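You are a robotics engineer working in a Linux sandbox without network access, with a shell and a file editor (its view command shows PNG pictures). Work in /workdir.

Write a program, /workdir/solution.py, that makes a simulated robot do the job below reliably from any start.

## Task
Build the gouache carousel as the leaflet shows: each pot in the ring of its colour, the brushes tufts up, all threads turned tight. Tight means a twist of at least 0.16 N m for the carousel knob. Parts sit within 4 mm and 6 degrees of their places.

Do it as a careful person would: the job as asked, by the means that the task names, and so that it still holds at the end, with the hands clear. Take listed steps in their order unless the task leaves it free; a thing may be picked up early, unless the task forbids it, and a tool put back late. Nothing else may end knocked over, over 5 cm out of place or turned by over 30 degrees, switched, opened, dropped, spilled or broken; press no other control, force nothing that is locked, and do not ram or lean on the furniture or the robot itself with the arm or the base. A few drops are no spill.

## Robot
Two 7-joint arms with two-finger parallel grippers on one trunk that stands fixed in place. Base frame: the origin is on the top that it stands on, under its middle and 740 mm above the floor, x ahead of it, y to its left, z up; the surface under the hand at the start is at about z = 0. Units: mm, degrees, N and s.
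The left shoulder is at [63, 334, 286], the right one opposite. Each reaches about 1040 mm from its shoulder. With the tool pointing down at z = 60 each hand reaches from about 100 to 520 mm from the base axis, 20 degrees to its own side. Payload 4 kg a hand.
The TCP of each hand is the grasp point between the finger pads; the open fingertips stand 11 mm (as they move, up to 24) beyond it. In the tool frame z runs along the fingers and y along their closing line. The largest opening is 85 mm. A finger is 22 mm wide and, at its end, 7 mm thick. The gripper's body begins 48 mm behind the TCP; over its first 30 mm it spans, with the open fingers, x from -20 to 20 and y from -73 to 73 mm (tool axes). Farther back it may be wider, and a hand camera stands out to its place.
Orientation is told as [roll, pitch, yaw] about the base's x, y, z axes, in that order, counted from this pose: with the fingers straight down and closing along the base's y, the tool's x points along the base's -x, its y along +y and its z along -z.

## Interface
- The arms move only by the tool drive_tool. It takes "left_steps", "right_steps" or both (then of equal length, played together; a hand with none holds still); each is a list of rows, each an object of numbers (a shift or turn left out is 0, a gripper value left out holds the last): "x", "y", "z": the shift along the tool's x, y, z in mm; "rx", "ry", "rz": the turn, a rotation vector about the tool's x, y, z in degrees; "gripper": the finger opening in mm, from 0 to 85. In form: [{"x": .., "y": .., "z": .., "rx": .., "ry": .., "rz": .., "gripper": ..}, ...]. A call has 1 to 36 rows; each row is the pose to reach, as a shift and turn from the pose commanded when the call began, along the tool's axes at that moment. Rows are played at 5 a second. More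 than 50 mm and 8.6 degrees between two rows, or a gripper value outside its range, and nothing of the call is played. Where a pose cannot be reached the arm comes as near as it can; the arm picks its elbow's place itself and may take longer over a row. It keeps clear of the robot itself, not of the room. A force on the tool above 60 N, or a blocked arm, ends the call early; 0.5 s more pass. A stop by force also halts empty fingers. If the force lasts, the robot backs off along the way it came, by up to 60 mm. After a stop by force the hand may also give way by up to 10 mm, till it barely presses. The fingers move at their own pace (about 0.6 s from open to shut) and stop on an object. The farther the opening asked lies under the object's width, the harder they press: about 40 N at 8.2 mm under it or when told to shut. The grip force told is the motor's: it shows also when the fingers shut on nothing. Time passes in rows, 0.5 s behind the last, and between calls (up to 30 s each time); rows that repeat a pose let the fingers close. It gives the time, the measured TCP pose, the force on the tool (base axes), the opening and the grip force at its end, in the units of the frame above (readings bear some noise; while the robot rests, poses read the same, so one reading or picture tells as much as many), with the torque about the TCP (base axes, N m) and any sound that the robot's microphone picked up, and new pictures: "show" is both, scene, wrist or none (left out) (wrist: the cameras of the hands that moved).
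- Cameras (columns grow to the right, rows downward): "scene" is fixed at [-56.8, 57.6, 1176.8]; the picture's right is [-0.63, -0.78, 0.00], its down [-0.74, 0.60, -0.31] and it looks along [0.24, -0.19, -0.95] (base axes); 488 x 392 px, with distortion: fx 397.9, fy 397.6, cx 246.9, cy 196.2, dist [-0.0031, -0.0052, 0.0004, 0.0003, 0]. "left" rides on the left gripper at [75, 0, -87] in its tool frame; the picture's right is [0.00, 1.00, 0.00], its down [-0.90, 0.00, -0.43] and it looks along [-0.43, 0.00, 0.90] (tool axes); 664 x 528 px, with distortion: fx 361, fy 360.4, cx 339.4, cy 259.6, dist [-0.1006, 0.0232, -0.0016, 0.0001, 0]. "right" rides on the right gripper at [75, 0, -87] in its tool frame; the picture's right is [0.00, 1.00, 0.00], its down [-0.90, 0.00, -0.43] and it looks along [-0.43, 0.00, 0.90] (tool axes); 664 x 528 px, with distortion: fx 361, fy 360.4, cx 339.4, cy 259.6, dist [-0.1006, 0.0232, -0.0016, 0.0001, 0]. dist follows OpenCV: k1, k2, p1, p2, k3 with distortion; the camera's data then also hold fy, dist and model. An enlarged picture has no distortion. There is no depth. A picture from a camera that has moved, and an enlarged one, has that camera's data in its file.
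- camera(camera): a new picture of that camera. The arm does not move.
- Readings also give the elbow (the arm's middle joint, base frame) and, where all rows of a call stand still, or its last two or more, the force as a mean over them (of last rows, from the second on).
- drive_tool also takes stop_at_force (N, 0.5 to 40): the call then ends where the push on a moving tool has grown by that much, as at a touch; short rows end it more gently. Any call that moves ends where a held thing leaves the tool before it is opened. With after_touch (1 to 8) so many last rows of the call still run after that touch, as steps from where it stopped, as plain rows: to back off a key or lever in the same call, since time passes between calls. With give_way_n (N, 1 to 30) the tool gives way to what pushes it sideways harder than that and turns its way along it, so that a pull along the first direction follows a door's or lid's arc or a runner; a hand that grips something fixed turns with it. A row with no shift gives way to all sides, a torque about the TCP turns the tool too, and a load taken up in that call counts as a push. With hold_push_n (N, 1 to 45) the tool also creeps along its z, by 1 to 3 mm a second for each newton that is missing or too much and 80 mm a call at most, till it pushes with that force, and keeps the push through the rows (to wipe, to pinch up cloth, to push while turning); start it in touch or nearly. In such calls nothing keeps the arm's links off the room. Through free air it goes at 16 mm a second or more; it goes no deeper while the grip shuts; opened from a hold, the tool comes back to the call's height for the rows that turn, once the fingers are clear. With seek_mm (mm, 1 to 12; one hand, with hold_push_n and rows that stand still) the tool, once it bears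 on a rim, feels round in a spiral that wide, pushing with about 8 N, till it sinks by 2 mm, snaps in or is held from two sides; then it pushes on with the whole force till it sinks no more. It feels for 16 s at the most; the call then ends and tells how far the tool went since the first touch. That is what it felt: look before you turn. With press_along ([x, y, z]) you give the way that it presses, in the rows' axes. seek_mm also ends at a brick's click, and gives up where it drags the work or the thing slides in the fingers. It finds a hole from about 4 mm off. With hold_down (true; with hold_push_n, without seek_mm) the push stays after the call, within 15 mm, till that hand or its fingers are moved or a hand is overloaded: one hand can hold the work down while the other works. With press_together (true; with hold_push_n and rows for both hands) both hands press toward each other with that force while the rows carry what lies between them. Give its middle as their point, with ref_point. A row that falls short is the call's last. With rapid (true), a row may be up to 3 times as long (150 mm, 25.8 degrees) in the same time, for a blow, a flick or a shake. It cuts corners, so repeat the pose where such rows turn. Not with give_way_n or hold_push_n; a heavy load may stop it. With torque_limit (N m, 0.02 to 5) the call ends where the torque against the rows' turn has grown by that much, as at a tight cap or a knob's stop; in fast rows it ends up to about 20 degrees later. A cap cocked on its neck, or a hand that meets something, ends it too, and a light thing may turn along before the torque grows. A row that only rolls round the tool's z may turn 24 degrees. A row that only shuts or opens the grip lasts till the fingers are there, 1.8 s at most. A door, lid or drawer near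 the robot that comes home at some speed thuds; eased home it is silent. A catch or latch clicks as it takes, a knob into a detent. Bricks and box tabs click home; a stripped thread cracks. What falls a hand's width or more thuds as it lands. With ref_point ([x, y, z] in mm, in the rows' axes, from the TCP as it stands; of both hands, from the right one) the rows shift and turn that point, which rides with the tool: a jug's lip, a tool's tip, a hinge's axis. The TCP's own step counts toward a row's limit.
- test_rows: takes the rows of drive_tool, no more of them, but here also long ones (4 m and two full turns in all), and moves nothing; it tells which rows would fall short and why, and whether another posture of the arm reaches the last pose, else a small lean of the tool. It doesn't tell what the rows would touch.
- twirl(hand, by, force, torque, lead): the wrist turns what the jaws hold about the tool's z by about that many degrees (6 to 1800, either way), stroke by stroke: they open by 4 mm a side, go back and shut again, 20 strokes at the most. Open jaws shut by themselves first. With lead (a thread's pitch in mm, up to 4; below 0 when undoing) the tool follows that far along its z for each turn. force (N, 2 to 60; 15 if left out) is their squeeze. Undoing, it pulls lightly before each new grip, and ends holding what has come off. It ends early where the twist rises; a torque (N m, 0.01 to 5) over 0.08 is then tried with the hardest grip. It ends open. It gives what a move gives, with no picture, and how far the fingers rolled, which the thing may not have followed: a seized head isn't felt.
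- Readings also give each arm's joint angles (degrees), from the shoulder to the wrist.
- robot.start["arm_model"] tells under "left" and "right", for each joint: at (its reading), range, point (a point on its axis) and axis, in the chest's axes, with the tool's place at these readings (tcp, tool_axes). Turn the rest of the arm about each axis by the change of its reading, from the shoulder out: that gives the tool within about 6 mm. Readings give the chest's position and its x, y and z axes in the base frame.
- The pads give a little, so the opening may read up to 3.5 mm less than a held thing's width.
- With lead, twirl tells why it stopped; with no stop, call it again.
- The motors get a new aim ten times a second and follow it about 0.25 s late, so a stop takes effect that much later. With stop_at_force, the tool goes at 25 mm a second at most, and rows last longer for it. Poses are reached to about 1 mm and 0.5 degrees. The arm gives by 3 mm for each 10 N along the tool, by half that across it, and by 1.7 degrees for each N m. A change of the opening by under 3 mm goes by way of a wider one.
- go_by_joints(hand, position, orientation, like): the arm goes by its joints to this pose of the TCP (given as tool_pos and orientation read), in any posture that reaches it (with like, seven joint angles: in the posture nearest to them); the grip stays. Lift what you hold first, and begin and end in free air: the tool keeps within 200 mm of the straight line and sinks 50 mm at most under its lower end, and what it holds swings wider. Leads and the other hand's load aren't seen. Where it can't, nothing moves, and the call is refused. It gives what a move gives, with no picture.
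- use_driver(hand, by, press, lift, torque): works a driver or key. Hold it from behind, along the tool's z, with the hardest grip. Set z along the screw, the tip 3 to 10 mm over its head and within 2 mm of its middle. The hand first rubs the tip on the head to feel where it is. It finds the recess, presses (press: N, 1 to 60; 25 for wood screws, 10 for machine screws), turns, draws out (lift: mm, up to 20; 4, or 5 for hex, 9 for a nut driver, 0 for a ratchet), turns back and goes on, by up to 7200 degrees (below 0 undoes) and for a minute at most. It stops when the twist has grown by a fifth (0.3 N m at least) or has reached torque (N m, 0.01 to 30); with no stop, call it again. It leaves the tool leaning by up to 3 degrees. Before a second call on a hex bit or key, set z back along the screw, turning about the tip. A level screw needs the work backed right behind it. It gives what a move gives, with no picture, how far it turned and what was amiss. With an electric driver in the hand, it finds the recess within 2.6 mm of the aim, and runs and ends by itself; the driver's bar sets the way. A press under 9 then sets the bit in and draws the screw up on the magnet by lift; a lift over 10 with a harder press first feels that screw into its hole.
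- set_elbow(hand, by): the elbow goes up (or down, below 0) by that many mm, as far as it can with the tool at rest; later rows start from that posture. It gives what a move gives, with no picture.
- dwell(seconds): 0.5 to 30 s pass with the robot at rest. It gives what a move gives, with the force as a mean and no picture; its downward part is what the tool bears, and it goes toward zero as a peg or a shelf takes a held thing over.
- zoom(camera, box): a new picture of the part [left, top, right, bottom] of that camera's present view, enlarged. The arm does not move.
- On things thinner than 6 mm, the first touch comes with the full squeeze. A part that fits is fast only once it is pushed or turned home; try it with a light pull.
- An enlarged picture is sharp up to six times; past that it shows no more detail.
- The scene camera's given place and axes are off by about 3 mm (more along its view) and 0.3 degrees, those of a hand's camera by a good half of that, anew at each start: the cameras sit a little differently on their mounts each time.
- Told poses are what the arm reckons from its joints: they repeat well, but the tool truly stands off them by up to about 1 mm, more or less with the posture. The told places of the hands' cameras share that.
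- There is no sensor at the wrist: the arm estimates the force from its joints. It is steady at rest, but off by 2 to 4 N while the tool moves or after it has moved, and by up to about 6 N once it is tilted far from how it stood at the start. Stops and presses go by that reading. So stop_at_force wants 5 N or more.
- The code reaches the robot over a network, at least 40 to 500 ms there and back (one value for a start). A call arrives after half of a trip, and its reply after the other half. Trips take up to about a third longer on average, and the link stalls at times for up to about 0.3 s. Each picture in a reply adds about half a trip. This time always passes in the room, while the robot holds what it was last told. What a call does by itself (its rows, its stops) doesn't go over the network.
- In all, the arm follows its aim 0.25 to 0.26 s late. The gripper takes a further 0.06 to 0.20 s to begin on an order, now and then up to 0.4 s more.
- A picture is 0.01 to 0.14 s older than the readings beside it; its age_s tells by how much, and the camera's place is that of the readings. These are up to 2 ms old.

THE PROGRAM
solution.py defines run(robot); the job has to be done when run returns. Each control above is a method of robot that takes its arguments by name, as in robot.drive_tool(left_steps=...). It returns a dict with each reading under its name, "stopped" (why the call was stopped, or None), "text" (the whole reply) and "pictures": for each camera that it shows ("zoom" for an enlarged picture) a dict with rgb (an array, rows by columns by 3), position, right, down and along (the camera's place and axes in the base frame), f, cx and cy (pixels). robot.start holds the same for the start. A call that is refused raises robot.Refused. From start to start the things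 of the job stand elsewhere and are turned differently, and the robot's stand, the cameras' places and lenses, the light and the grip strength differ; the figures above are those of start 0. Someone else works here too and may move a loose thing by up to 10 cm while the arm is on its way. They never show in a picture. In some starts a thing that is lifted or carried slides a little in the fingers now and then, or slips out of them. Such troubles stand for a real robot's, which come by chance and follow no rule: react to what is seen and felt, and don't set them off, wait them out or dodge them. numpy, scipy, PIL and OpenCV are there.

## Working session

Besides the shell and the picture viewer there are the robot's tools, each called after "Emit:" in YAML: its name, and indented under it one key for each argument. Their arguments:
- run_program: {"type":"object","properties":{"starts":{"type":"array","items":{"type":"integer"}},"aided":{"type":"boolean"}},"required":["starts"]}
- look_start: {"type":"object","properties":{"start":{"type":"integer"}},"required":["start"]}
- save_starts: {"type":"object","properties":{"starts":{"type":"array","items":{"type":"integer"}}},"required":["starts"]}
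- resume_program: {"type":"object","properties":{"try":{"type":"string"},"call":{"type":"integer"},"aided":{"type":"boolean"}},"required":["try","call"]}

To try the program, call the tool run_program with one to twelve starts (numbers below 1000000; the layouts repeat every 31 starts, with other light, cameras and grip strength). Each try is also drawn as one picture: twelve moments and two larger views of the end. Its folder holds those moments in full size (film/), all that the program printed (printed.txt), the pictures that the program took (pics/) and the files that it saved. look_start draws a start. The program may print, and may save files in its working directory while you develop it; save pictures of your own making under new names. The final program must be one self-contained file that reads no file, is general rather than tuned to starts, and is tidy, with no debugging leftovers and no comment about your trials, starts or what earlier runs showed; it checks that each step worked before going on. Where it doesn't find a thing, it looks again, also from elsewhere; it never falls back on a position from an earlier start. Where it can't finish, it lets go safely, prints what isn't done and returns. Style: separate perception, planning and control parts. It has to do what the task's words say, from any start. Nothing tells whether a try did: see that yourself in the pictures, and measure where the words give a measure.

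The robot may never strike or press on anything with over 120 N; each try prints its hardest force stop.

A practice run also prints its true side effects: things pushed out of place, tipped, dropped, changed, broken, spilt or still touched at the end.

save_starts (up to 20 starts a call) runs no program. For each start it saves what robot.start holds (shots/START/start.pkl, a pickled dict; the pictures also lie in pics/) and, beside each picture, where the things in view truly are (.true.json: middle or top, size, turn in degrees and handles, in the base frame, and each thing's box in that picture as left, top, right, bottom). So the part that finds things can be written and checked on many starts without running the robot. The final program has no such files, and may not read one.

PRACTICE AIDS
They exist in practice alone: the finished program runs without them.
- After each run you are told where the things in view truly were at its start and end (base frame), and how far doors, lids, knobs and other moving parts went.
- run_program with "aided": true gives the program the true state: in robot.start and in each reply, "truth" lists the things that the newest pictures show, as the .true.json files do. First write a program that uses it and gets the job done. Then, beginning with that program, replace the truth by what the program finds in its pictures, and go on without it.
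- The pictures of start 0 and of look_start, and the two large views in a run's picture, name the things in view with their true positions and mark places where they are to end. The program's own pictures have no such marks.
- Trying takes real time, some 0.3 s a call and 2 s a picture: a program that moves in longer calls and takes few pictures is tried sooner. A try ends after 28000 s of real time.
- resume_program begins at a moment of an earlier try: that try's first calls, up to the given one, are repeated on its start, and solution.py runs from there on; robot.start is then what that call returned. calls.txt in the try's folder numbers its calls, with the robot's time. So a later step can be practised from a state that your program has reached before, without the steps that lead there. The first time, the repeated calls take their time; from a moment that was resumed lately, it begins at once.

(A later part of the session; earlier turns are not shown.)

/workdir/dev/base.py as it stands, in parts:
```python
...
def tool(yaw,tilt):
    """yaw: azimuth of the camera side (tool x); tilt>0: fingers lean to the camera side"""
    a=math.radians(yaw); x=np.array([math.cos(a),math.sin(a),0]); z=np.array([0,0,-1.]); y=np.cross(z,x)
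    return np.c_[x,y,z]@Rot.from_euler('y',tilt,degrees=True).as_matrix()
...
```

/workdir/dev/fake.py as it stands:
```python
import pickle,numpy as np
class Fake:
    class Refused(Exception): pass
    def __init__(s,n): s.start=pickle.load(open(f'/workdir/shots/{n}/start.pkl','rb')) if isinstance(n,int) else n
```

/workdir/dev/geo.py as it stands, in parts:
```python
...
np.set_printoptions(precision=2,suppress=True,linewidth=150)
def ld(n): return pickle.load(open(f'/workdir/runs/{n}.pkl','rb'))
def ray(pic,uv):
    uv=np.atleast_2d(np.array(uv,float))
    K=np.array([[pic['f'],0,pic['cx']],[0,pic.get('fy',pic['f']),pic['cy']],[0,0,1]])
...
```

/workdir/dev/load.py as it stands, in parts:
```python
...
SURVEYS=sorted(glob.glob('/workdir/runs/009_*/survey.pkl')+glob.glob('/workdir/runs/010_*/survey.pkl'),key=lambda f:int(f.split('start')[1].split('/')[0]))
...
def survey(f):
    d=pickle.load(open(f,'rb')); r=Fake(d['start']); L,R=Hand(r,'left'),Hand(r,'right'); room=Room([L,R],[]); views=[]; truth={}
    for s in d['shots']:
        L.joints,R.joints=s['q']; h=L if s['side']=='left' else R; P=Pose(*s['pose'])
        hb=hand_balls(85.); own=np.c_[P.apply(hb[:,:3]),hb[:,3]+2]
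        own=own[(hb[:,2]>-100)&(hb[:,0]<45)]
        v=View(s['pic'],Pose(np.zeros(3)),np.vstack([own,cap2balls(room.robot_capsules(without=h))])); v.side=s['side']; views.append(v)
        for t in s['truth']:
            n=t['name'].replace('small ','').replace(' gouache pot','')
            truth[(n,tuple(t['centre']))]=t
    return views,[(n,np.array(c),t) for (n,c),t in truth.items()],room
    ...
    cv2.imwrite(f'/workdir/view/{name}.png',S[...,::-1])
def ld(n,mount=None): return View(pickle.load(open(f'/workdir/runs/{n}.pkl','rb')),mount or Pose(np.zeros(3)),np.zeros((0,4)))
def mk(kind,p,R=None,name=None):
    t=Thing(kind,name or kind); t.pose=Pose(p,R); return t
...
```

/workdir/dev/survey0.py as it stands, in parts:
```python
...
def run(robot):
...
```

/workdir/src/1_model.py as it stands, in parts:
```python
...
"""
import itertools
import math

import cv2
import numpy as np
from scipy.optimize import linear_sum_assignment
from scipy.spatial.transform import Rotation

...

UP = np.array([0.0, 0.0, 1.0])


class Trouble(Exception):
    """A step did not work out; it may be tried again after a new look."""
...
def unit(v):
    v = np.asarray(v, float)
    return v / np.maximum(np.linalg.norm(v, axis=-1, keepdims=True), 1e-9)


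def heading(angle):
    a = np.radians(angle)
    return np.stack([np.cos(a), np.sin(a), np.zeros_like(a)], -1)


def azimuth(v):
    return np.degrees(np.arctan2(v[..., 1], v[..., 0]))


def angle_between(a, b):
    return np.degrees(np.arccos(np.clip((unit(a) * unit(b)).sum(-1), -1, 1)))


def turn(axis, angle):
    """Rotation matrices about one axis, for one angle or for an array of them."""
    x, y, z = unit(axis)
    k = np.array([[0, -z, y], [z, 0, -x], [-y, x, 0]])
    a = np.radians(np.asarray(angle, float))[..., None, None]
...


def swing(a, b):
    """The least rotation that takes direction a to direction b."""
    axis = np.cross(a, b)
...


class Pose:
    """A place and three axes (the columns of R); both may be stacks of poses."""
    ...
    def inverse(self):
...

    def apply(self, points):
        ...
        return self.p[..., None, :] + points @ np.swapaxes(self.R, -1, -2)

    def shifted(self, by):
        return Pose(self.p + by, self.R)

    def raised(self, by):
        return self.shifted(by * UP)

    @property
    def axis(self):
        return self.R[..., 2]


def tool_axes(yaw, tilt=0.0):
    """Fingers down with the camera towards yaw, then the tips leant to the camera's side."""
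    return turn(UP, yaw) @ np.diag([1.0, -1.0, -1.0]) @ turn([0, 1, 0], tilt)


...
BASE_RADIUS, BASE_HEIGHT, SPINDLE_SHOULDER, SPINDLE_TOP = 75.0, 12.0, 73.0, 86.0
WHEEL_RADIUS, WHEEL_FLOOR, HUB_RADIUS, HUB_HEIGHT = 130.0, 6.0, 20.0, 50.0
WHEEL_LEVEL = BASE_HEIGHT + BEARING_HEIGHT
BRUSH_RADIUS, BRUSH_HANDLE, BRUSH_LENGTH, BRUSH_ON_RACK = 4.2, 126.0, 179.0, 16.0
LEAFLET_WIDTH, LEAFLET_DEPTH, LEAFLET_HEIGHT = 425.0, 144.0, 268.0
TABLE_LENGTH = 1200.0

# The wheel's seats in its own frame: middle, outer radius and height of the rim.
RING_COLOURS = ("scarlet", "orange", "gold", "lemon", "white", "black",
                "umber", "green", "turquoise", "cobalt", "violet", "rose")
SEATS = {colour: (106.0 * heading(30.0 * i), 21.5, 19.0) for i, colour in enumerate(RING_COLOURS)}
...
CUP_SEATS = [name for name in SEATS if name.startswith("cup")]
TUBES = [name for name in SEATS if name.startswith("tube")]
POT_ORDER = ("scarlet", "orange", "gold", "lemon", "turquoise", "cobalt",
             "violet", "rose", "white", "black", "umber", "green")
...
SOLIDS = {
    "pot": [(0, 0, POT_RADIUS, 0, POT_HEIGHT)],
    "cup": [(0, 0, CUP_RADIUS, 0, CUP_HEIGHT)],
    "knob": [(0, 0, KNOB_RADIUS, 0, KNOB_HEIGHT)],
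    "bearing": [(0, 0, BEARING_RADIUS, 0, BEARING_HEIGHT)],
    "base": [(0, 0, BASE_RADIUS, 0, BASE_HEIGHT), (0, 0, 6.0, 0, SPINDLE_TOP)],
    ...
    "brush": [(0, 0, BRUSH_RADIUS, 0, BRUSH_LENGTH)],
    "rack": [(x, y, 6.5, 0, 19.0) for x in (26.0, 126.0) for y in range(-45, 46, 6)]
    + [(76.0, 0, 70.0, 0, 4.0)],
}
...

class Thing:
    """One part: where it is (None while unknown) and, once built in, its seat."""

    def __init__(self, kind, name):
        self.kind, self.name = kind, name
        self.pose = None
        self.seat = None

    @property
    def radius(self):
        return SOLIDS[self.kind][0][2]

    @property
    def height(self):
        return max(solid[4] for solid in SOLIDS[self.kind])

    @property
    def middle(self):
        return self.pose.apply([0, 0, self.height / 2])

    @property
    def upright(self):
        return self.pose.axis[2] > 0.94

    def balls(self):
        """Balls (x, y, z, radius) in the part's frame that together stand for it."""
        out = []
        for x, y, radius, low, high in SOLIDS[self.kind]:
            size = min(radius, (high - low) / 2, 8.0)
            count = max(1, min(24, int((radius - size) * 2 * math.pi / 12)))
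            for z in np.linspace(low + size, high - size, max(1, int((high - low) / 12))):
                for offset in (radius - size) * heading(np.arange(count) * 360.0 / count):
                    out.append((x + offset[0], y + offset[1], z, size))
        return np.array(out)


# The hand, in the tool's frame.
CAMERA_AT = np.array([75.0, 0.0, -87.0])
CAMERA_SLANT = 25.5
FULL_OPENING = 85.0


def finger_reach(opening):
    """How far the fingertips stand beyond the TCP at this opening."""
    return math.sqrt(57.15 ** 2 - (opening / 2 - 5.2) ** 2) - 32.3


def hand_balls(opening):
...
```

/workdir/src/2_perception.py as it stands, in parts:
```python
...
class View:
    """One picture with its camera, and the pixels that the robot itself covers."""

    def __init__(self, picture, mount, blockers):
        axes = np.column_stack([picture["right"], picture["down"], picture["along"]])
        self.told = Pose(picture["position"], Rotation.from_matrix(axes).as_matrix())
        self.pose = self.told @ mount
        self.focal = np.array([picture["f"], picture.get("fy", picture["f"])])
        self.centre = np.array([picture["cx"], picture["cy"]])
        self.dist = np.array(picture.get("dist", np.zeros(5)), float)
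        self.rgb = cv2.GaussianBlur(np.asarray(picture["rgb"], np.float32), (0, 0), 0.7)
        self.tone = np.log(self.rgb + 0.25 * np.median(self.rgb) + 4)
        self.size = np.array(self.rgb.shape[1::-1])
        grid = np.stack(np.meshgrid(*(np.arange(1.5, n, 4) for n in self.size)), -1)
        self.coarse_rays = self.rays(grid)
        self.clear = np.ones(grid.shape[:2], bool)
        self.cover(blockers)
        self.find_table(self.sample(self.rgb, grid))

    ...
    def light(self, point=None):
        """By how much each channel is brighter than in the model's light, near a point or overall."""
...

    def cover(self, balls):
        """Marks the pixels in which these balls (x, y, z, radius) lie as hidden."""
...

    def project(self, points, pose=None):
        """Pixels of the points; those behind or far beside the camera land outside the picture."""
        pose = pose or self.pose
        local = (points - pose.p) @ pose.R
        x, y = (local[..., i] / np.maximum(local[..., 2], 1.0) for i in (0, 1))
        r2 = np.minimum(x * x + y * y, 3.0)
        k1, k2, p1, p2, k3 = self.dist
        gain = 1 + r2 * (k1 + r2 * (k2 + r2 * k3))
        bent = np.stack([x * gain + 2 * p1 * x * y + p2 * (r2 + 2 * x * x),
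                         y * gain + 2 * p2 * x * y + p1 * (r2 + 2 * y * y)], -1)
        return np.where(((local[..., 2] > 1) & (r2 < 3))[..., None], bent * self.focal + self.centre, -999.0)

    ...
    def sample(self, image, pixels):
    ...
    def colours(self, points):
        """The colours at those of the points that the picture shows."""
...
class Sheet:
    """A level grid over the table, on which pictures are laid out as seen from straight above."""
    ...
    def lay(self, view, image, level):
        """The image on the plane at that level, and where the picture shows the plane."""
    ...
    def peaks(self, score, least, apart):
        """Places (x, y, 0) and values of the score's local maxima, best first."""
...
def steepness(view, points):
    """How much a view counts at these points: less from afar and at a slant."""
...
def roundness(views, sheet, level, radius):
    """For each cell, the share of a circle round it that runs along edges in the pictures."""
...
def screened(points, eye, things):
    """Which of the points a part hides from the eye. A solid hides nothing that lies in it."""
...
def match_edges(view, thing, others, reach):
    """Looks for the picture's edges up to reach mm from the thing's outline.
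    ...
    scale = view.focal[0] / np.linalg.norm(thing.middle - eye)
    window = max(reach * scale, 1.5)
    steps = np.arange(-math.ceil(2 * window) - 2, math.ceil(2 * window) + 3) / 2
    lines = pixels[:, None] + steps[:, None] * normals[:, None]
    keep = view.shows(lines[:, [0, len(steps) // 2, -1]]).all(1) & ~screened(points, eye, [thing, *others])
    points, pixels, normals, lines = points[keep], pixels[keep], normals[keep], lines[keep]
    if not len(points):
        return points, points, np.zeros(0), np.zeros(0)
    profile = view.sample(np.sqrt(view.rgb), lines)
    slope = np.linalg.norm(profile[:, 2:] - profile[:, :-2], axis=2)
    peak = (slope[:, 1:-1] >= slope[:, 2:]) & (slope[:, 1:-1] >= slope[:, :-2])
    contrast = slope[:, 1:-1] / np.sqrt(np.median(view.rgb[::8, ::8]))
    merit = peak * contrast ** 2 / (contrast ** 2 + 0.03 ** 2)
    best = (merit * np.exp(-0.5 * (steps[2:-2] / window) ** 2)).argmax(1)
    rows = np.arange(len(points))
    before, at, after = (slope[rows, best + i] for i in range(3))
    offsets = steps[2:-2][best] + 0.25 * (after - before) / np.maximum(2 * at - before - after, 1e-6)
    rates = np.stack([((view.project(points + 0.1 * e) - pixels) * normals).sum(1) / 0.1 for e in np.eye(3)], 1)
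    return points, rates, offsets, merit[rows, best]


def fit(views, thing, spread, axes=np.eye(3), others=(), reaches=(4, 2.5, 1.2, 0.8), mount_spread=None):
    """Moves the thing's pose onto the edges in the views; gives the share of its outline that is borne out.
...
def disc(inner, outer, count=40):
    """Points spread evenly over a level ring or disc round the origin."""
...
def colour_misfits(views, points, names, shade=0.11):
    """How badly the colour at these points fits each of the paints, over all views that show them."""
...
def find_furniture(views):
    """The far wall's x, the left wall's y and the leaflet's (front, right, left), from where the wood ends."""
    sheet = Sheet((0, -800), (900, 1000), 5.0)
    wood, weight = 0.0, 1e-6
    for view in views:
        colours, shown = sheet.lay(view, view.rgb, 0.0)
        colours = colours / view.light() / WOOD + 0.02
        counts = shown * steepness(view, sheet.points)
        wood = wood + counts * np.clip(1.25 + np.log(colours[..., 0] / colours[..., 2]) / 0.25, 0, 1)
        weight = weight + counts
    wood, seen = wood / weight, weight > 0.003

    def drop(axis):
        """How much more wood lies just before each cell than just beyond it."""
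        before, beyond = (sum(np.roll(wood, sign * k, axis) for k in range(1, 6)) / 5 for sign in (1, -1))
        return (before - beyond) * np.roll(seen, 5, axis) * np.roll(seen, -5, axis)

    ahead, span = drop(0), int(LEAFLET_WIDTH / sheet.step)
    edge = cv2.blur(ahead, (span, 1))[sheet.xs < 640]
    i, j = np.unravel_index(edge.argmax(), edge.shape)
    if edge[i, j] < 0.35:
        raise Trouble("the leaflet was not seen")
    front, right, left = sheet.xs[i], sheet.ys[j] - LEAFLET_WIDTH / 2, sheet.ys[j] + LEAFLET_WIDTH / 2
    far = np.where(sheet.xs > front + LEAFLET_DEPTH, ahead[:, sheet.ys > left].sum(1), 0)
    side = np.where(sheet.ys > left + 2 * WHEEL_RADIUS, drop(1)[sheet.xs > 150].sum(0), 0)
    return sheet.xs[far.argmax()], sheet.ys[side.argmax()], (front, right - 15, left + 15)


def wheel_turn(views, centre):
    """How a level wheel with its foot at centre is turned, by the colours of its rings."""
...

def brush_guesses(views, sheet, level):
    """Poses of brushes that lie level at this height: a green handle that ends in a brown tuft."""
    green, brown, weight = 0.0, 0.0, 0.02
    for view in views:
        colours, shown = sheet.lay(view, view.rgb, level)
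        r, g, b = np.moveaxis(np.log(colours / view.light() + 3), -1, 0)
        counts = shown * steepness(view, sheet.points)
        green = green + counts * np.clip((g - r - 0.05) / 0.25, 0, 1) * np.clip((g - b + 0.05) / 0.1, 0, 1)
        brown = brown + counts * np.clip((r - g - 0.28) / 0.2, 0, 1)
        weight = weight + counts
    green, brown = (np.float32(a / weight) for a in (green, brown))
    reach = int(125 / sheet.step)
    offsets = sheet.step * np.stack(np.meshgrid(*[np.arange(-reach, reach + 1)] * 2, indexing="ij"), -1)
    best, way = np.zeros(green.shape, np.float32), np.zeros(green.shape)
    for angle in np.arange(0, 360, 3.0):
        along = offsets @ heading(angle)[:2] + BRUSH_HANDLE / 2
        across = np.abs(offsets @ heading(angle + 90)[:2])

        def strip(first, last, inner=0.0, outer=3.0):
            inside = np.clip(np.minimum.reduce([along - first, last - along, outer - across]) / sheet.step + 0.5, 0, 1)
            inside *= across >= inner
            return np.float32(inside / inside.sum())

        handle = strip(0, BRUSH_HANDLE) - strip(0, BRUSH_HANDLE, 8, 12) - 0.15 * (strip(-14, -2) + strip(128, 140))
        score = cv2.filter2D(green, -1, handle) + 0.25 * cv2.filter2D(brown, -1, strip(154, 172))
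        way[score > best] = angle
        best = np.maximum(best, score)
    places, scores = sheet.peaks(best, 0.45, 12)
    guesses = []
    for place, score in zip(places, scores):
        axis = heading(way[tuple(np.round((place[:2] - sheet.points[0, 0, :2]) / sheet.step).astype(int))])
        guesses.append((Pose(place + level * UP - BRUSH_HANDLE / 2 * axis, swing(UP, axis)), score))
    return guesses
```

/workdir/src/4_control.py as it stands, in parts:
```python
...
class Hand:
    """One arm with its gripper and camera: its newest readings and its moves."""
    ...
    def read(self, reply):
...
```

```bash
cd /workdir && cat > dev/t8.py <<'E'
exec(open('/workdir/dev/load.py').read())
for n in (0,1,3,4,7):
    r=Fake(n)
    for side in ('left','right'):
        h=Hand(r,side); v=View(r.start['pictures'][side],Pose(np.zeros(3)),np.zeros((0,4))); M=h.pose.inverse()@v.told
        print(n,side,M.p,Rotation.from_matrix(M.R).as_euler('zyx',degrees=True))
E
python3 dev/t8.py
```

```text
0 left [ 74.8   -0.34 -86.8 ] [ 90.01 -25.56  -0.03]
0 right [ 74.1   1.  -87.1] [ 89.96 -25.53  -0.05]
1 left [ 74.4   0.5 -87. ] [ 89.81 -25.49  -0.15]
1 right [ 76.05   1.   -86.87] [ 89.8  -25.5   -0.22]
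3 left [ 74.9  -0.6 -87.1] [ 90.06 -25.48  -0.04]
3 right [ 73.9    0.25 -87.2 ] [ 90.07 -25.46   0.  ]
4 left [ 74.8   -0.87 -87.1 ] [ 90.09 -25.54   0.16]
4 right [ 73.6   0.2 -87.3] [ 90.02 -25.52   0.13]
7 left [ 74.25  -0.7  -87.53] [ 89.83 -25.46  -0.04]
7 right [ 73.8    1.23 -87.1 ] [ 89.91 -25.47   0.01]
```

```bash
cd /workdir && cat > dev/t9.py <<'E'
exec(open('/workdir/dev/load.py').read())
from scipy.optimize import least_squares
NOM=Pose(CAMERA_AT,turn([0,1,0],-25.5)@turn(UP,90))
for f in SURVEYS[:8]:
    views,truth,room=survey(f); d=pickle.load(open(f,'rb'))
    for side in ('left','right'):
        obs=[]
        for k,(v,s) in enumerate(zip(views,d['shots'])):
            if v.side!=side: continue
            for n,c,t in truth:
                kind='pot' if n in RING_COLOURS else 'cup' if 'cup' in n else 'bearing' if 'bearing' in n else None
                if not kind or steepness(v,c)<0.25 or len(v.colours(c+20*UP+disc(0,25)))<40: continue
                u=mk(kind,c*[1,1,0])
                if fit([v],u,[5,5,0,0,0,0])>0.6:
                    top=u.height*.85*UP; obs.append((k,unit(v.told.inverse().apply(u.pose.p+top)),c*[1,1,0]+top))
        out=[]
        for var in (0,1):
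            C=[views[k].told if var==0 else Pose(*d['shots'][k]['pose'])@NOM for k,_,_ in obs]
            def res(x):
                M=Pose(x[:3],Rotation.from_rotvec(x[3:],degrees=True).as_matrix()); r=[]
                for c,(k,ray,P) in zip(C,obs):
                    e=c@M; w=e.R@ray; r.append((e.p+w*(P[2]-e.p[2])/w[2]-P)[:2])
                return np.r_[np.ravel(r),x[:3]/4,x[3:]/.5]
            s=least_squares(res,np.zeros(6),loss='soft_l1'); out.append((np.median(np.abs(s.fun[:-6])).round(2),s.x))
        print(f.split('/')[-2],side,len(obs),*out[0],*out[1])
E
python3 dev/t9.py
```

```text
009_start1 left 5 0.17 [ 0.28 -0.07  0.81 -0.09  0.02  0.02] 0.16 [-0.26  0.07  0.79 -0.07 -0.06 -0.02]
009_start1 right 26 0.71 [ 1.47 -0.71 -0.64 -0.1   0.04  0.04] 0.32 [ 0.88 -0.66 -0.5  -0.21 -0.07 -0.09]
010_start3 left 3 0.28 [ 0.19  0.35  1.42 -0.14 -0.1   0.06] 0.36 [-0.31  0.07  0.24 -0.15 -0.07  0.1 ]
010_start3 right 18 0.47 [ 2.67 -1.81  1.22 -0.24  0.06 -0.16] 0.29 [ 1.35 -0.93  0.81 -0.08  0.1  -0.12]
010_start4 left 12 0.31 [ 0.5   1.27 -2.12 -0.08 -0.27 -0.22] 0.39 [ 0.96  0.8  -3.06  0.03 -0.21 -0.11]
010_start4 right 15 0.23 [-0.52  0.15  3.02 -0.2   0.2  -0.19] 0.23 [ 0.96  0.34  2.73 -0.02  0.18 -0.02]
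010_start7 left 11 0.29 [-2.39  0.25  1.06 -0.09  0.   -0.  ] 0.28 [-1.44 -0.49  0.59 -0.02 -0.1  -0.07]
010_start7 right 17 0.29 [-1.48 -0.98  6.31 -0.11  0.24  0.09] 0.23 [-0.81 -0.42  4.98  0.09  0.2   0.04]
010_start10 left 5 0.3 [-1.07  0.08 -0.57 -0.44  0.09  0.04] 0.56 [-1.34 -0.36 -0.68 -0.34  0.2  -0.01]
010_start10 right 17 0.81 [ 1.49 -0.29  2.11 -0.39 -0.08 -0.03] 0.3 [ 1.47  1.14  0.63 -0.02  0.03 -0.02]
010_start12 left 7 0.29 [-0.55  2.91 -0.45 -0.2  -0.06 -0.1 ] 0.21 [-1.41  1.02 -0.46 -0.28  0.02 -0.12]
010_start12 right 27 0.33 [ 0.56 -0.45 -1.19  0.11  0.15  0.04] 0.36 [ 0.3  -0.81 -1.06 -0.03  0.16  0.08]
010_start15 left 7 0.16 [ 1.16  1.45 -1.   -0.16 -0.01  0.17] 0.23 [ 0.22  0.86 -1.23 -0.17  0.05  0.09]
010_start15 right 24 0.23 [-0.43  1.66  2.93 -0.07  0.15  0.1 ] 0.21 [-0.83  1.67  2.98 -0.11  0.1   0.03]
010_start18 left 6 0.12 [-1.78  0.1   2.89  0.02 -0.12 -0.06] 0.14 [-1.03  0.02  2.54 -0.05 -0.02 -0.03]
010_start18 right 28 0.34 [-1.83 -1.    1.17  0.04  0.13 -0.07] 0.32 [-0.7   0.25  1.29  0.19  0.11 -0.02]
```

```bash
cd /workdir && python3 - <<'E'
s=open('src/1_model.py').read()
s=s.replace("from scipy.optimize import linear_sum_assignment\n","")
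s=s.replace("import itertools\nimport math\n","import itertools\nimport math\nfrom collections import namedtuple\n")
s=s.replace('''UP = np.array([0.0, 0.0, 1.0])
''','''X, Y, UP = np.eye(3)
''')
s=s.replace("turn([0, 1, 0], tilt)","turn(Y, tilt)")
s=s.replace('''    "rack": [(x, y, 6.5, 0, 19.0) for x in (26.0, 126.0) for y in range(-45, 46, 6)]
    + [(76.0, 0, 70.0, 0, 4.0)],''','''    "rack": [(x, y, 6.5, 0, 19.0) for x in (26.0, 126.0) for y in range(-45, 46, 6)],''')
s=s.replace("BRUSH_RADIUS, BRUSH_HANDLE, BRUSH_LENGTH, BRUSH_ON_RACK = 4.2, 126.0, 179.0, 16.0\n","BRUSH_RADIUS, BRUSH_HANDLE, BRUSH_LENGTH = 4.2, 126.0, 179.0\nRACK_PLATE, BRUSH_ON_RACK = 4.0, 16.0\n")
s=s.replace("TABLE_LENGTH = 1200.0\n","TABLE_LENGTH, TABLE_DEPTH = 1200.0, 810.0\n")
a=s.index('class Thing:'); b=s.index('    @property\n    def radius')
s=s[:a]+'''class Thing:
    """One part: its pose (None while it is unknown or in a hand) and, once built in, its seat."""

    def __init__(self, kind, name=None, paint=None, pose=None):
        self.kind, self.name, self.paint = kind, name or kind, paint or kind
        self.pose = pose
        self.seat = None
        self.last_seen = None

    def at(self, pose):
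        """A stand-in for this part at another pose."""
        return Thing(self.kind, self.name, self.paint, pose)

    def lose(self):
        self.last_seen, self.pose, self.seat = self.middle, None, None

'''+s[b:]
s=s.replace('''    def balls(self):
        """Balls (x, y, z, radius) in the part's frame that together stand for it."""''','''    def balls(self):
        """Balls (x, y, z, radius) in the part's frame that together stand for its skin."""''')
s=s.replace('''CAMERA_AT = np.array([75.0, 0.0, -87.0])
CAMERA_SLANT = 25.5
FULL_OPENING = 85.0
''','''CAMERA_SLANT = 25.5
CAMERA_MOUNT = Pose([75.0, 0.0, -87.0], turn(Y, -CAMERA_SLANT) @ turn(UP, 90))
FULL_OPENING, FINGER_WIDTH = 85.0, 22.0


def placed(balls, pose):
    """Balls (x, y, z, radius) taken from a pose's own frame to the outer one."""
    return np.column_stack([pose.apply(balls[:, :3]), balls[:, 3]])
''')
open('src/1_model.py','w').write(s)

s=open('src/2_perception.py').read()
s=s.replace('''    def __init__(self, picture, mount, blockers):
        axes = np.column_stack([picture["right"], picture["down"], picture["along"]])
        self.told = Pose(picture["position"], Rotation.from_matrix(axes).as_matrix())
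        self.pose = self.told @ mount
''','''    def __init__(self, picture, tool, mount, blockers):
        self.tool, self.pose = tool, tool @ mount
''')
s=s.replace('''    def project(self, points, pose=None):
        """Pixels of the points; those behind or far beside the camera land outside the picture."""
        pose = pose or self.pose
        local = (points - pose.p) @ pose.R
''','''    def project(self, points):
        """Pixels of the points; those behind or far beside the camera land outside the picture."""
        local = (points - self.pose.p) @ self.pose.R
''')
s=s.replace('''        self.tone = np.log(self.rgb + 0.25 * np.median(self.rgb) + 4)
''','''        self.tone = np.log(self.rgb + 0.25 * np.median(self.rgb) + 4)
        self.root = np.sqrt(self.rgb / np.median(self.rgb + 1))
''')
s=s.replace('''    profile = view.sample(np.sqrt(view.rgb), lines)
''','''    profile = view.sample(view.root, lines)
''')
s=s.replace('''    contrast = slope[:, 1:-1] / np.sqrt(np.median(view.rgb[::8, ::8]))
    merit = peak * contrast ** 2 / (contrast ** 2 + 0.03 ** 2)
''','''    merit = peak * slope[:, 1:-1] ** 2 / (slope[:, 1:-1] ** 2 + 0.03 ** 2)
''')
s=s.replace('''    edge = cv2.blur(ahead, (span, 1))[sheet.xs < 640]
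''','''    edge = cv2.blur(ahead, (span, 1), borderType=cv2.BORDER_CONSTANT) * (np.abs(sheet.xs - 500) < 200)[:, None]
''')
s=s[:s.index('def brush_guesses')]+'''def brush_guesses(views, sheet, level):
    """Poses of brushes that lie level at this height, best first: a green handle, then a brown tuft."""
    green, brown, weight = 0.0, 0.0, 0.01
    for view in views:
        colours, shown = sheet.lay(view, view.rgb, level)
        r, g, b = np.moveaxis(np.log(colours / view.light() + 3), -1, 0)
        counts = shown * steepness(view, sheet.points)
        green = green + counts * np.clip((g - r - 0.05) / 0.25, 0, 1) * np.clip((g - b + 0.05) / 0.1, 0, 1)
        brown = brown + counts * np.clip((r - g - 0.28) / 0.2, 0, 1)
        weight = weight + counts
    green, brown = (np.float32(a / weight) for a in (green, brown))
    cells = np.argwhere(green > 0.35)[:8000]
    if not len(cells):
        return []

    def mean(image, angle, stations, sides=(0,)):
        offsets = [(s - BRUSH_HANDLE / 2) * heading(angle) + t * heading(angle + 90) for s in stations for t in sides]
        spots = (cells[:, None] + np.array(offsets)[:, :2] / sheet.step)[..., ::-1]
        return cv2.remap(image, np.float32(spots), None, cv2.INTER_LINEAR).mean(1)

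    angles, handle = np.arange(0, 360, 2.0), np.linspace(2, BRUSH_HANDLE - 2, 20)
    scores = np.array([mean(green, a, handle, (-1.5, 1.5)) - mean(green, a, handle[::2], (-10, 10))
                       - 0.3 * mean(green, a, (-10, -4, 130, 136)) + 0.25 * mean(brown, a, (155, 160, 165, 170))
                       for a in angles])
    guesses = []
    for i in np.argsort(-scores.max(0)):
        centre, axis = sheet.points[tuple(cells[i])] + level * UP, heading(angles[scores[:, i].argmax()])
        if scores[:, i].max() > 0.45 and all(np.linalg.norm(np.cross(centre - g.p, g.axis)) > 12 for g in guesses):
            guesses.append(Pose(centre - BRUSH_HANDLE / 2 * axis, swing(UP, axis)))
    return guesses


def fit_on_table(views, thing, others=()):
    """Fits a thing that rests on a level surface: it can only have slid or turned about the vertical."""
    turns = thing.kind == "wheel" or not thing.upright
    return fit(views, thing, [5, 5, 0, 0, 0, 4 * turns], others=others)


class World:
    """What is known of the parts, kept up to date from pictures."""

    # For each kind that stands: the height and radius of its top edge, and where its colour shows.
    TOPS = {"pot": (40.0, 17.0, disc(0, 11)), "cup": (40.0, 20.5, disc(0, 14)),
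            "knob": (32.0, 18.3, disc(0, 10) + 4 * UP), "bearing": (10.0, 27.0, disc(11, 22)),
            "base": (12.0, BASE_RADIUS, disc(30, 65))}

    def __init__(self):
        self.base, self.wheel, self.knob = Thing("base"), Thing("wheel"), Thing("knob")
        self.bearing, self.rack = Thing("bearing", "bearing ring"), Thing("rack")
        self.cups = [Thing("cup", "rinsing cup") for _ in CUP_SEATS]
        self.pots = [Thing("pot", f"{colour} pot", colour) for colour in POT_ORDER]
        self.brushes = [Thing("brush") for _ in TUBES]
        self.parts = [self.base, self.bearing, self.wheel, self.knob, *self.cups, *self.pots, *self.brushes]
        self.things = self.parts + [self.rack]
        self.table = np.array([[-80.0, -800.0], [760.0, 850.0]])

    def known(self, but=None):
        return [thing for thing in self.things if thing.pose is not None and thing is not but]

    def on_table(self, place, margin=0.0):
        return (place[..., :2] > self.table[0] + margin).all(-1) & (place[..., :2] < self.table[1] - margin).all(-1)

    def seat_pose(self, seat):
        """Where the foot of a part is when it sits in this seat."""
        if seat in SEATS:
            return Pose(self.wheel.pose.apply(SEATS[seat][0] + WHEEL_FLOOR * UP))
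        level = {"under the wheel": BASE_HEIGHT, "on the bearing": WHEEL_LEVEL, "on the thread": SPINDLE_SHOULDER}
        return Pose(self.base.pose.p + level[seat] * UP)

    def reseat(self):
        """Lets the parts that sit in the wheel follow it."""
        for thing in self.parts:
            if thing.seat in SEATS:
                thing.pose = self.seat_pose(thing.seat)

    def shows(self, views, thing):
        """Whether one of the views has a good sight of the place where the thing should be."""
        if thing.kind == "brush":
            points = thing.pose.apply(np.linspace(0, BRUSH_HANDLE, 20)[:, None] * UP)
        elif thing.upright:
            points = thing.pose.apply(disc(thing.radius, thing.radius) + SOLIDS[thing.kind][0][4] * UP)
        else:
            points = thing.middle + disc(0, thing.radius + 5)
        others = self.known(but=thing)
        return any(steepness(view, thing.middle) > 0.15
                   and np.mean(view.shows(view.project(points)) & ~screened(points, view.pose.p, others)) > 0.9
                   for view in views)

    def update(self, views, centre=None, span=300.0, held=()):
        """Finds the loose parts in the views; one that should show and does not is lost."""
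        low, high = self.table if centre is None else np.clip([centre[:2] - span, centre[:2] + span], *self.table)
        sheet = Sheet(low - 30, high + 30, 2.0)
        loose = [thing for thing in self.parts if thing.seat is None and thing not in held]
        if self.wheel.seat is not None or self.bearing.seat is not None:
            loose.remove(self.base)
        expected = [thing for thing in loose if thing.pose is not None and self.shows(views, thing)
                    and (thing.middle[:2] > low).all() and (thing.middle[:2] < high).all()]
        found = self.find_wheel(views, sheet) if self.wheel in loose else []
        found += self.find_standing(views, sheet, [thing for thing in loose if thing.kind in self.TOPS])
        found += self.find_brushes(views, sheet, [thing for thing in loose if thing.kind == "brush"])
        for thing in expected:
            if thing not in found:
                thing.lose()
        return found

    def find_wheel(self, views, sheet):
        wheel = self.wheel
        for place in sheet.peaks(roundness(views, sheet, WHEEL_FLOOR, WHEEL_RADIUS), 0.3, 60)[0][:3]:
            guess = wheel.at(Pose(place, turn(UP, wheel_turn(views, place))))
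            if fit_on_table(views, guess) > 0.4:
                wheel.pose = guess.pose
                return [wheel]
        if wheel.pose is not None and self.still_there(views, wheel):
            return [wheel]
        return []

    def still_there(self, views, thing):
        guess = thing.at(thing.pose)
        if fit_on_table(views, guess, self.known(but=thing)) < 0.45:
            return False
        thing.pose = guess.pose
        return True

    def find_standing(self, views, sheet, sought):
        """Matches round top edges and their colours with the parts sought, surest match first."""
        matches = []
        for kind in sorted({thing.kind for thing in sought}):
            things = [thing for thing in sought if thing.kind == kind]
            level, radius, patch = self.TOPS[kind]
            for place, score in zip(*sheet.peaks(roundness(views, sheet, level, radius), 0.42, 20)):
                if not self.on_table(place) or (self.wheel.pose is not None and kind != "base" and np.hypot(
                        *(place - self.wheel.pose.p)[:2]) < WHEEL_RADIUS + 5):
                    continue
                misfits = colour_misfits(views, place + level * UP + patch, [thing.paint for thing in things],
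                                         0.3 if kind in ("cup", "base") else 0.11)
                for thing, misfit in zip(things, misfits):
                    cost = misfit + 30 * max(0.8 - score, 0)
                    if thing.pose is not None:
                        moved = np.linalg.norm(place - thing.pose.p)
                        cost += -6 if moved < 8 else 3 if moved < 150 else 100
                    matches.append((cost, thing, place))
        found = []
        for cost, thing, place in sorted(matches, key=lambda match: match[0]):
            if cost > 17 or thing in found or any(
                    np.linalg.norm(place - other.pose.p) < 0.8 * (thing.radius + other.radius) for other in found):
                continue
            guess = thing.at(Pose(place))
            stayed = thing.pose is not None and np.linalg.norm(place - thing.pose.p) < 8
            if fit_on_table(views, guess, found) < (0.2 if stayed else 0.3):
                continue
            if not stayed or self.shows(views, thing):
                thing.pose = guess.pose
            found.append(thing)
        return found

    def find_brushes(self, views, sheet, sought):
        found = [brush for brush in sought
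                 if brush.pose is not None and self.shows(views, brush) and self.still_there(views, brush)]
        missing = [brush for brush in sought if brush not in found and (brush.pose is None or self.shows(views, brush))]
        if not missing:
            return found
        guesses = []
        for level in (BRUSH_ON_RACK, BRUSH_RADIUS):
            for pose in brush_guesses(views, sheet, level)[:5]:
                guess = missing[0].at(pose)
                guesses.append((fit_on_table(views, guess), guess))
        taken = [brush for brush in sought if brush not in missing]
        for support, guess in sorted(guesses, key=lambda entry: -entry[0]):
            if missing and support > 0.35 and all(np.linalg.norm(guess.middle - b.middle) > 25 for b in taken):
                brush = missing.pop()
                brush.pose = guess.pose
                taken.append(brush)
                found.append(brush)
        racked = [brush for brush in taken if brush.pose.p[2] > BRUSH_ON_RACK - 2]
        if racked and (self.rack.pose is None or len(racked) == len(self.brushes)):
            self.rack.pose = Pose(np.mean([brush.pose.p for brush in racked], 0) * [1, 1, 0],
                                  turn(UP, azimuth(sum(brush.pose.axis for brush in racked))))
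        return found

    def track_wheel(self, view, carried=()):
        """Follows the wheel on its spindle, where it is free to turn."""
        wheel = self.wheel
        others = [thing for thing in self.known(but=wheel) if thing.middle[2] > WHEEL_LEVEL] + list(carried)
        angle = wheel_turn([view], wheel.pose.p)
        guesses = [wheel.at(wheel.pose)]
        if angle_between(heading(angle), wheel.pose.R[:, 0]) > 1.5:
            guesses.append(wheel.at(Pose(wheel.pose.p, turn(UP, angle))))
        supports = [fit([view], guess, [2, 2, 0, 0, 0, 3], others=others) for guess in guesses]
        turned = len(guesses) > 1 and supports[1] > supports[0] - 0.1
        if supports[turned] < 0.4:
            raise Trouble("the wheel was not seen clearly")
        wheel.pose = guesses[turned].pose
        self.reseat()


def fit_in_hand(view, thing, hold):
    """The held thing's pose in the hand, which may have slid or swung between the pads, and its support."""
    down = view.tool.R.T @ -UP
    best = (0.0, hold)
    for slide in (0, 4, 8, 13, 18):
        guess = thing.at(view.tool @ hold.shifted(slide * down))
        spread = [3, 1, 4, 1, 4, 2] if thing.kind == "wheel" else [3, 0.5, 4, 0.3, 4, 0.3]
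        support = fit([view], guess, spread, view.tool.R, reaches=(4, 2.5, 1.5, 0.8, 0.5, 0.4))
        if support > best[0] + 0.05:
            best = (support, view.tool.inverse() @ guess.pose)
        if support > 0.7:
            break
    return best[::-1]
'''
open('src/2_perception.py','w').write(s)
s=open('dev/load.py').read()
s=s.replace("View(s['pic'],Pose(np.zeros(3)),","View(s['pic'],P,CAMERA_MOUNT,")
s=s.replace("def ld(n,mount=None): return View(pickle.load(open(f'/workdir/runs/{n}.pkl','rb')),mount or Pose(np.zeros(3)),np.zeros((0,4)))","""def ld(n):
    p=pickle.load(open(f'/workdir/runs/{n}.pkl','rb')); c=Pose(p['position'],Rotation.from_matrix(np.column_stack([p['right'],p['down'],p['along']])).as_matrix())
    return View(p,c@CAMERA_MOUNT.inverse(),CAMERA_MOUNT,np.zeros((0,4)))""")
open('dev/load.py','w').write(s)
E
cat > dev/t10.py <<'E'
exec(open('/workdir/dev/load.py').read())
out={}
for f in SURVEYS:
    views,truth,room=survey(f); t0=time.time()
    far,left,leaf=find_furniture(views); W=World(); W.table=np.array([[far-TABLE_DEPTH,left-TABLE_LENGTH],[far,left]])
    fr,r,l=leaf
    B=np.array([(fr+s*LEAFLET_DEPTH+8,y,s*LEAFLET_HEIGHT-4,20) for s in np.linspace(.06,.96,12) for y in np.linspace(r+25,l-25,17)])
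    for v in views: v.cover(B)
    W.update(views)
    bad=[t.name for t in W.things if t.pose is None]; errs=[]
    for n,c,t in truth:
        cand=[u for u in W.parts if u.pose is not None and (u.paint==n or u.kind in n and u.kind!='pot')]
        if cand: errs.append((round(float(min(np.linalg.norm((u.middle-c)[:2]) for u in cand)),1),n))
    print(f.split('/')[-2],round(time.time()-t0,1),'missing',bad,sorted(errs)[-3:],'knob',W.knob.pose and W.knob.pose.p[:2].round(),(np.array(leaf)-W.base.pose.p[[0,1,1]]).round(),[b.pose and round(b.pose.p[2]) for b in W.brushes])
    out[int(f.split('start')[1].split('/')[0])]=dict(far=far,left=left,leaf=leaf,poses=[t.pose and (t.pose.p,t.pose.R) for t in W.things])
pickle.dump(out,open('dev/layouts.pkl','wb'))
E
python3 dev/t10.py
```

```text
009_start1 15.9 missing [] [(1.4, 'violet'), (1.7, 'orange'), (2.1, 'bearing ring')] knob [ 191. -336.] [ 205. -348.  107.] [16, 16, 16]Traceback (most recent call last):
  File "/workdir/dev/t10.py", line 14, in <module>
    print(f.split('/')[-2],round(time.time()-t0,1),'missing',bad,sorted(errs)[-3:],'knob',W.knob.pose and W.knob.pose.p[:2].round(),(np.array(leaf)-W.base.pose.p[[0,1,1]]).round(),[b.pose and round(b.pose.p[2]) for b in W.brushes])
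                                                                                                                                                    ^^^^^^^^^^^^^
AttributeError: 'NoneType' object has no attribute 'p'
```

```bash
cd /workdir && cat > dev/t11.py <<'E'
exec(open('/workdir/dev/load.py').read())
import cProfile,pstats
views,truth,room=survey(SURVEYS[1]); W=World()
cProfile.run('W.update(views)','/tmp/prof'); pstats.Stats('/tmp/prof').sort_stats('tottime').print_stats(8)
b=mk('base',[284,-162.5,0]); print(fit_on_table(views,b)); 
for v in views:
    P,r,o,c=match_edges(v,b,[],.8)
    if len(P): print(v.side,len(P),np.median(c).round(2),np.median(np.abs(o)).round(2))
E
python3 dev/t11.py | grep -v '^$' | tail -20
```

```text
   List reduced from 260 to 8 due to restriction <8>
   ncalls  tottime  percall  cumtime  percall filename:lineno(function)
      162    4.057    0.025    4.057    0.025 {filter2D}
     3945    3.145    0.001    3.887    0.001 /workdir/src/2_perception.py:59(project)
    48378    2.931    0.000    2.931    0.000 {method 'reduce' of 'numpy.ufunc' objects}
     2593    1.117    0.000    1.117    0.000 {remap}
      394    0.814    0.002    1.671    0.004 /workdir/src/2_perception.py:108(steepness)
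        6    0.712    0.119   12.424    2.071 /workdir/src/2_perception.py:115(roundness)
     1485    0.607    0.000    1.686    0.001 /workdir/src/2_perception.py:70(shows)
    11835    0.566    0.000    0.566    0.000 /workdir/src/2_perception.py:62(<genexpr>)
0.58300376
left 45 0.44 1.32
left 13 0.78 1.5
right 75 0.97 1.16
right 133 0.97 1.01
right 78 0.97 0.92
right 127 0.97 0.2
right 128 0.95 0.22
left 25 0.53 1.0
left 132 0.88 1.43
```

```bash
cd /workdir && python3 - <<'E'
s=open('src/2_perception.py').read()
s=s.replace('''        found += self.find_standing(views, sheet, [thing for thing in loose if thing.kind in self.TOPS])
''','''        for kinds in (["base"], ["pot", "cup", "knob", "bearing"]):
            found += self.find_standing(views, sheet, [thing for thing in loose if thing.kind in kinds])
''')
s=s.replace('''        matches = []
        for kind in sorted({thing.kind for thing in sought}):
''','''        matches = []
        large = [thing for thing in (self.wheel, self.base) if thing.pose is not None and thing not in sought]
        for kind in sorted({thing.kind for thing in sought}):
''')
s=s.replace('''                if not self.on_table(place) or (self.wheel.pose is not None and kind != "base" and np.hypot(
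                        *(place - self.wheel.pose.p)[:2]) < WHEEL_RADIUS + 5):
                    continue
''','''                if not self.on_table(place) or any(
                        np.hypot(*(place - thing.pose.p)[:2]) < thing.radius + 5 for thing in large):
                    continue
''')
open('src/2_perception.py','w').write(s)
E
python3 dev/t10.py
```

```text
009_start1 15.4 missing [] [(1.4, 'violet'), (1.7, 'orange'), (2.1, 'bearing ring')] knob [ 191. -336.] [ 205. -348.  107.] [16, 16, 16]Traceback (most recent call last):
  File "/workdir/dev/t10.py", line 14, in <module>
    print(f.split('/')[-2],round(time.time()-t0,1),'missing',bad,sorted(errs)[-3:],'knob',W.knob.pose and W.knob.pose.p[:2].round(),(np.array(leaf)-W.base.pose.p[[0,1,1]]).round(),[b.pose and round(b.pose.p[2]) for b in W.brushes])
                                                                                                                                                    ^^^^^^^^^^^^^
AttributeError: 'NoneType' object has no attribute 'p'
```

```bash
cd /workdir && cat > dev/t11.py <<'E'
exec(open('/workdir/dev/load.py').read())
views,truth,room=survey(SURVEYS[1]); W=World()
print(find_furniture(views))
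E
python3 dev/t11.py
```

```text
(np.float64(0.0), np.float64(810.0), (np.float64(695.0), np.float64(-7.5), np.float64(447.5)))
```

```bash
cd /workdir && python3 - <<'E'
s=open('src/2_perception.py').read()
s=s.replace('''    edge = cv2.blur(ahead, (span, 1), borderType=cv2.BORDER_CONSTANT) * (np.abs(sheet.xs - 500) < 200)[:, None]
    i, j = np.unravel_index(edge.argmax(), edge.shape)
    if edge[i, j] < 0.35:
        raise Trouble("the leaflet was not seen")
''','''    edge = cv2.blur(ahead, (span, 1), borderType=cv2.BORDER_CONSTANT) * (sheet.xs > 300)[:, None]
    if edge.max() < 0.35:
        raise Trouble("the leaflet was not seen")
    nearest = np.argmax(edge.max(1) > 0.6 * edge.max())
    i, j = np.unravel_index(edge[:nearest + 8].argmax(), edge.shape)
''')
open('src/2_perception.py','w').write(s)
E
python3 dev/t10.py
```

```text
009_start1 15.3 missing [] [(1.4, 'violet'), (1.7, 'orange'), (2.1, 'bearing ring')] knob [ 191. -336.] [ 205. -348.  107.] [16, 16, 16]
010_start3 15.1 missing [] [(2.8, 'gold'), (2.8, 'white'), (3.0, 'rinsing cup')] knob [ 380. -487.] [ 201. -354.  101.] [16, 16, 16]
010_start4 13.1 missing [] [(2.5, 'turquoise'), (2.8, 'umber'), (4.2, 'white')] knob [ 66. 101.] [ 200. -347.  108.] [16, 16, 16]
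010_start7 16.1 missing [] [(2.6, 'umber'), (2.7, 'black'), (3.6, 'gold')] knob [ 429. -366.] [ 181. -345.  110.] [16, 16, 16]
010_start10 16.0 missing [] [(2.9, 'white'), (3.2, 'scarlet'), (7.0, 'gouache brush')] knob [ 423. -188.] [ 194. -330.  125.] [4, 16, 4]
010_start12 15.0 missing [] [(2.3, 'violet'), (3.0, 'paint wheel'), (3.6, 'bearing ring')] knob [ 411. -338.] [ 196. -344.  111.] [16, 16, 16]
010_start15 13.4 missing ['turquoise pot'] [(3.9, 'rinsing cup'), (3.9, 'rinsing cup'), (4.8, 'white')] knob [ 557. -327.] [ 202. -350.  105.] [16, 16, 16]
010_start18 15.2 missing [] [(1.8, 'umber'), (2.0, 'paint wheel'), (2.2, 'lemon')] knob [ 309. -261.] [ 195. -351.  104.] [16, 16, 16]
010_start21 15.6 missing [] [(1.9, 'bearing ring'), (2.0, 'white'), (3.3, 'paint wheel')] knob [ 280. -293.] [ 201. -348.  107.] [4, 16, 16]
010_start26 15.5 missing [] [(2.6, 'violet'), (3.3, 'bearing ring'), (5.1, 'paint wheel')] knob [287.  72.] [ 204. -350.  105.] [4, 16, 4]
010_start29 15.2 missing [] [(1.2, 'lemon'), (1.2, 'white'), (2.3, 'paint wheel')] knob [112. -95.] [ 200. -347.  108.] [4, 4, 16]
```

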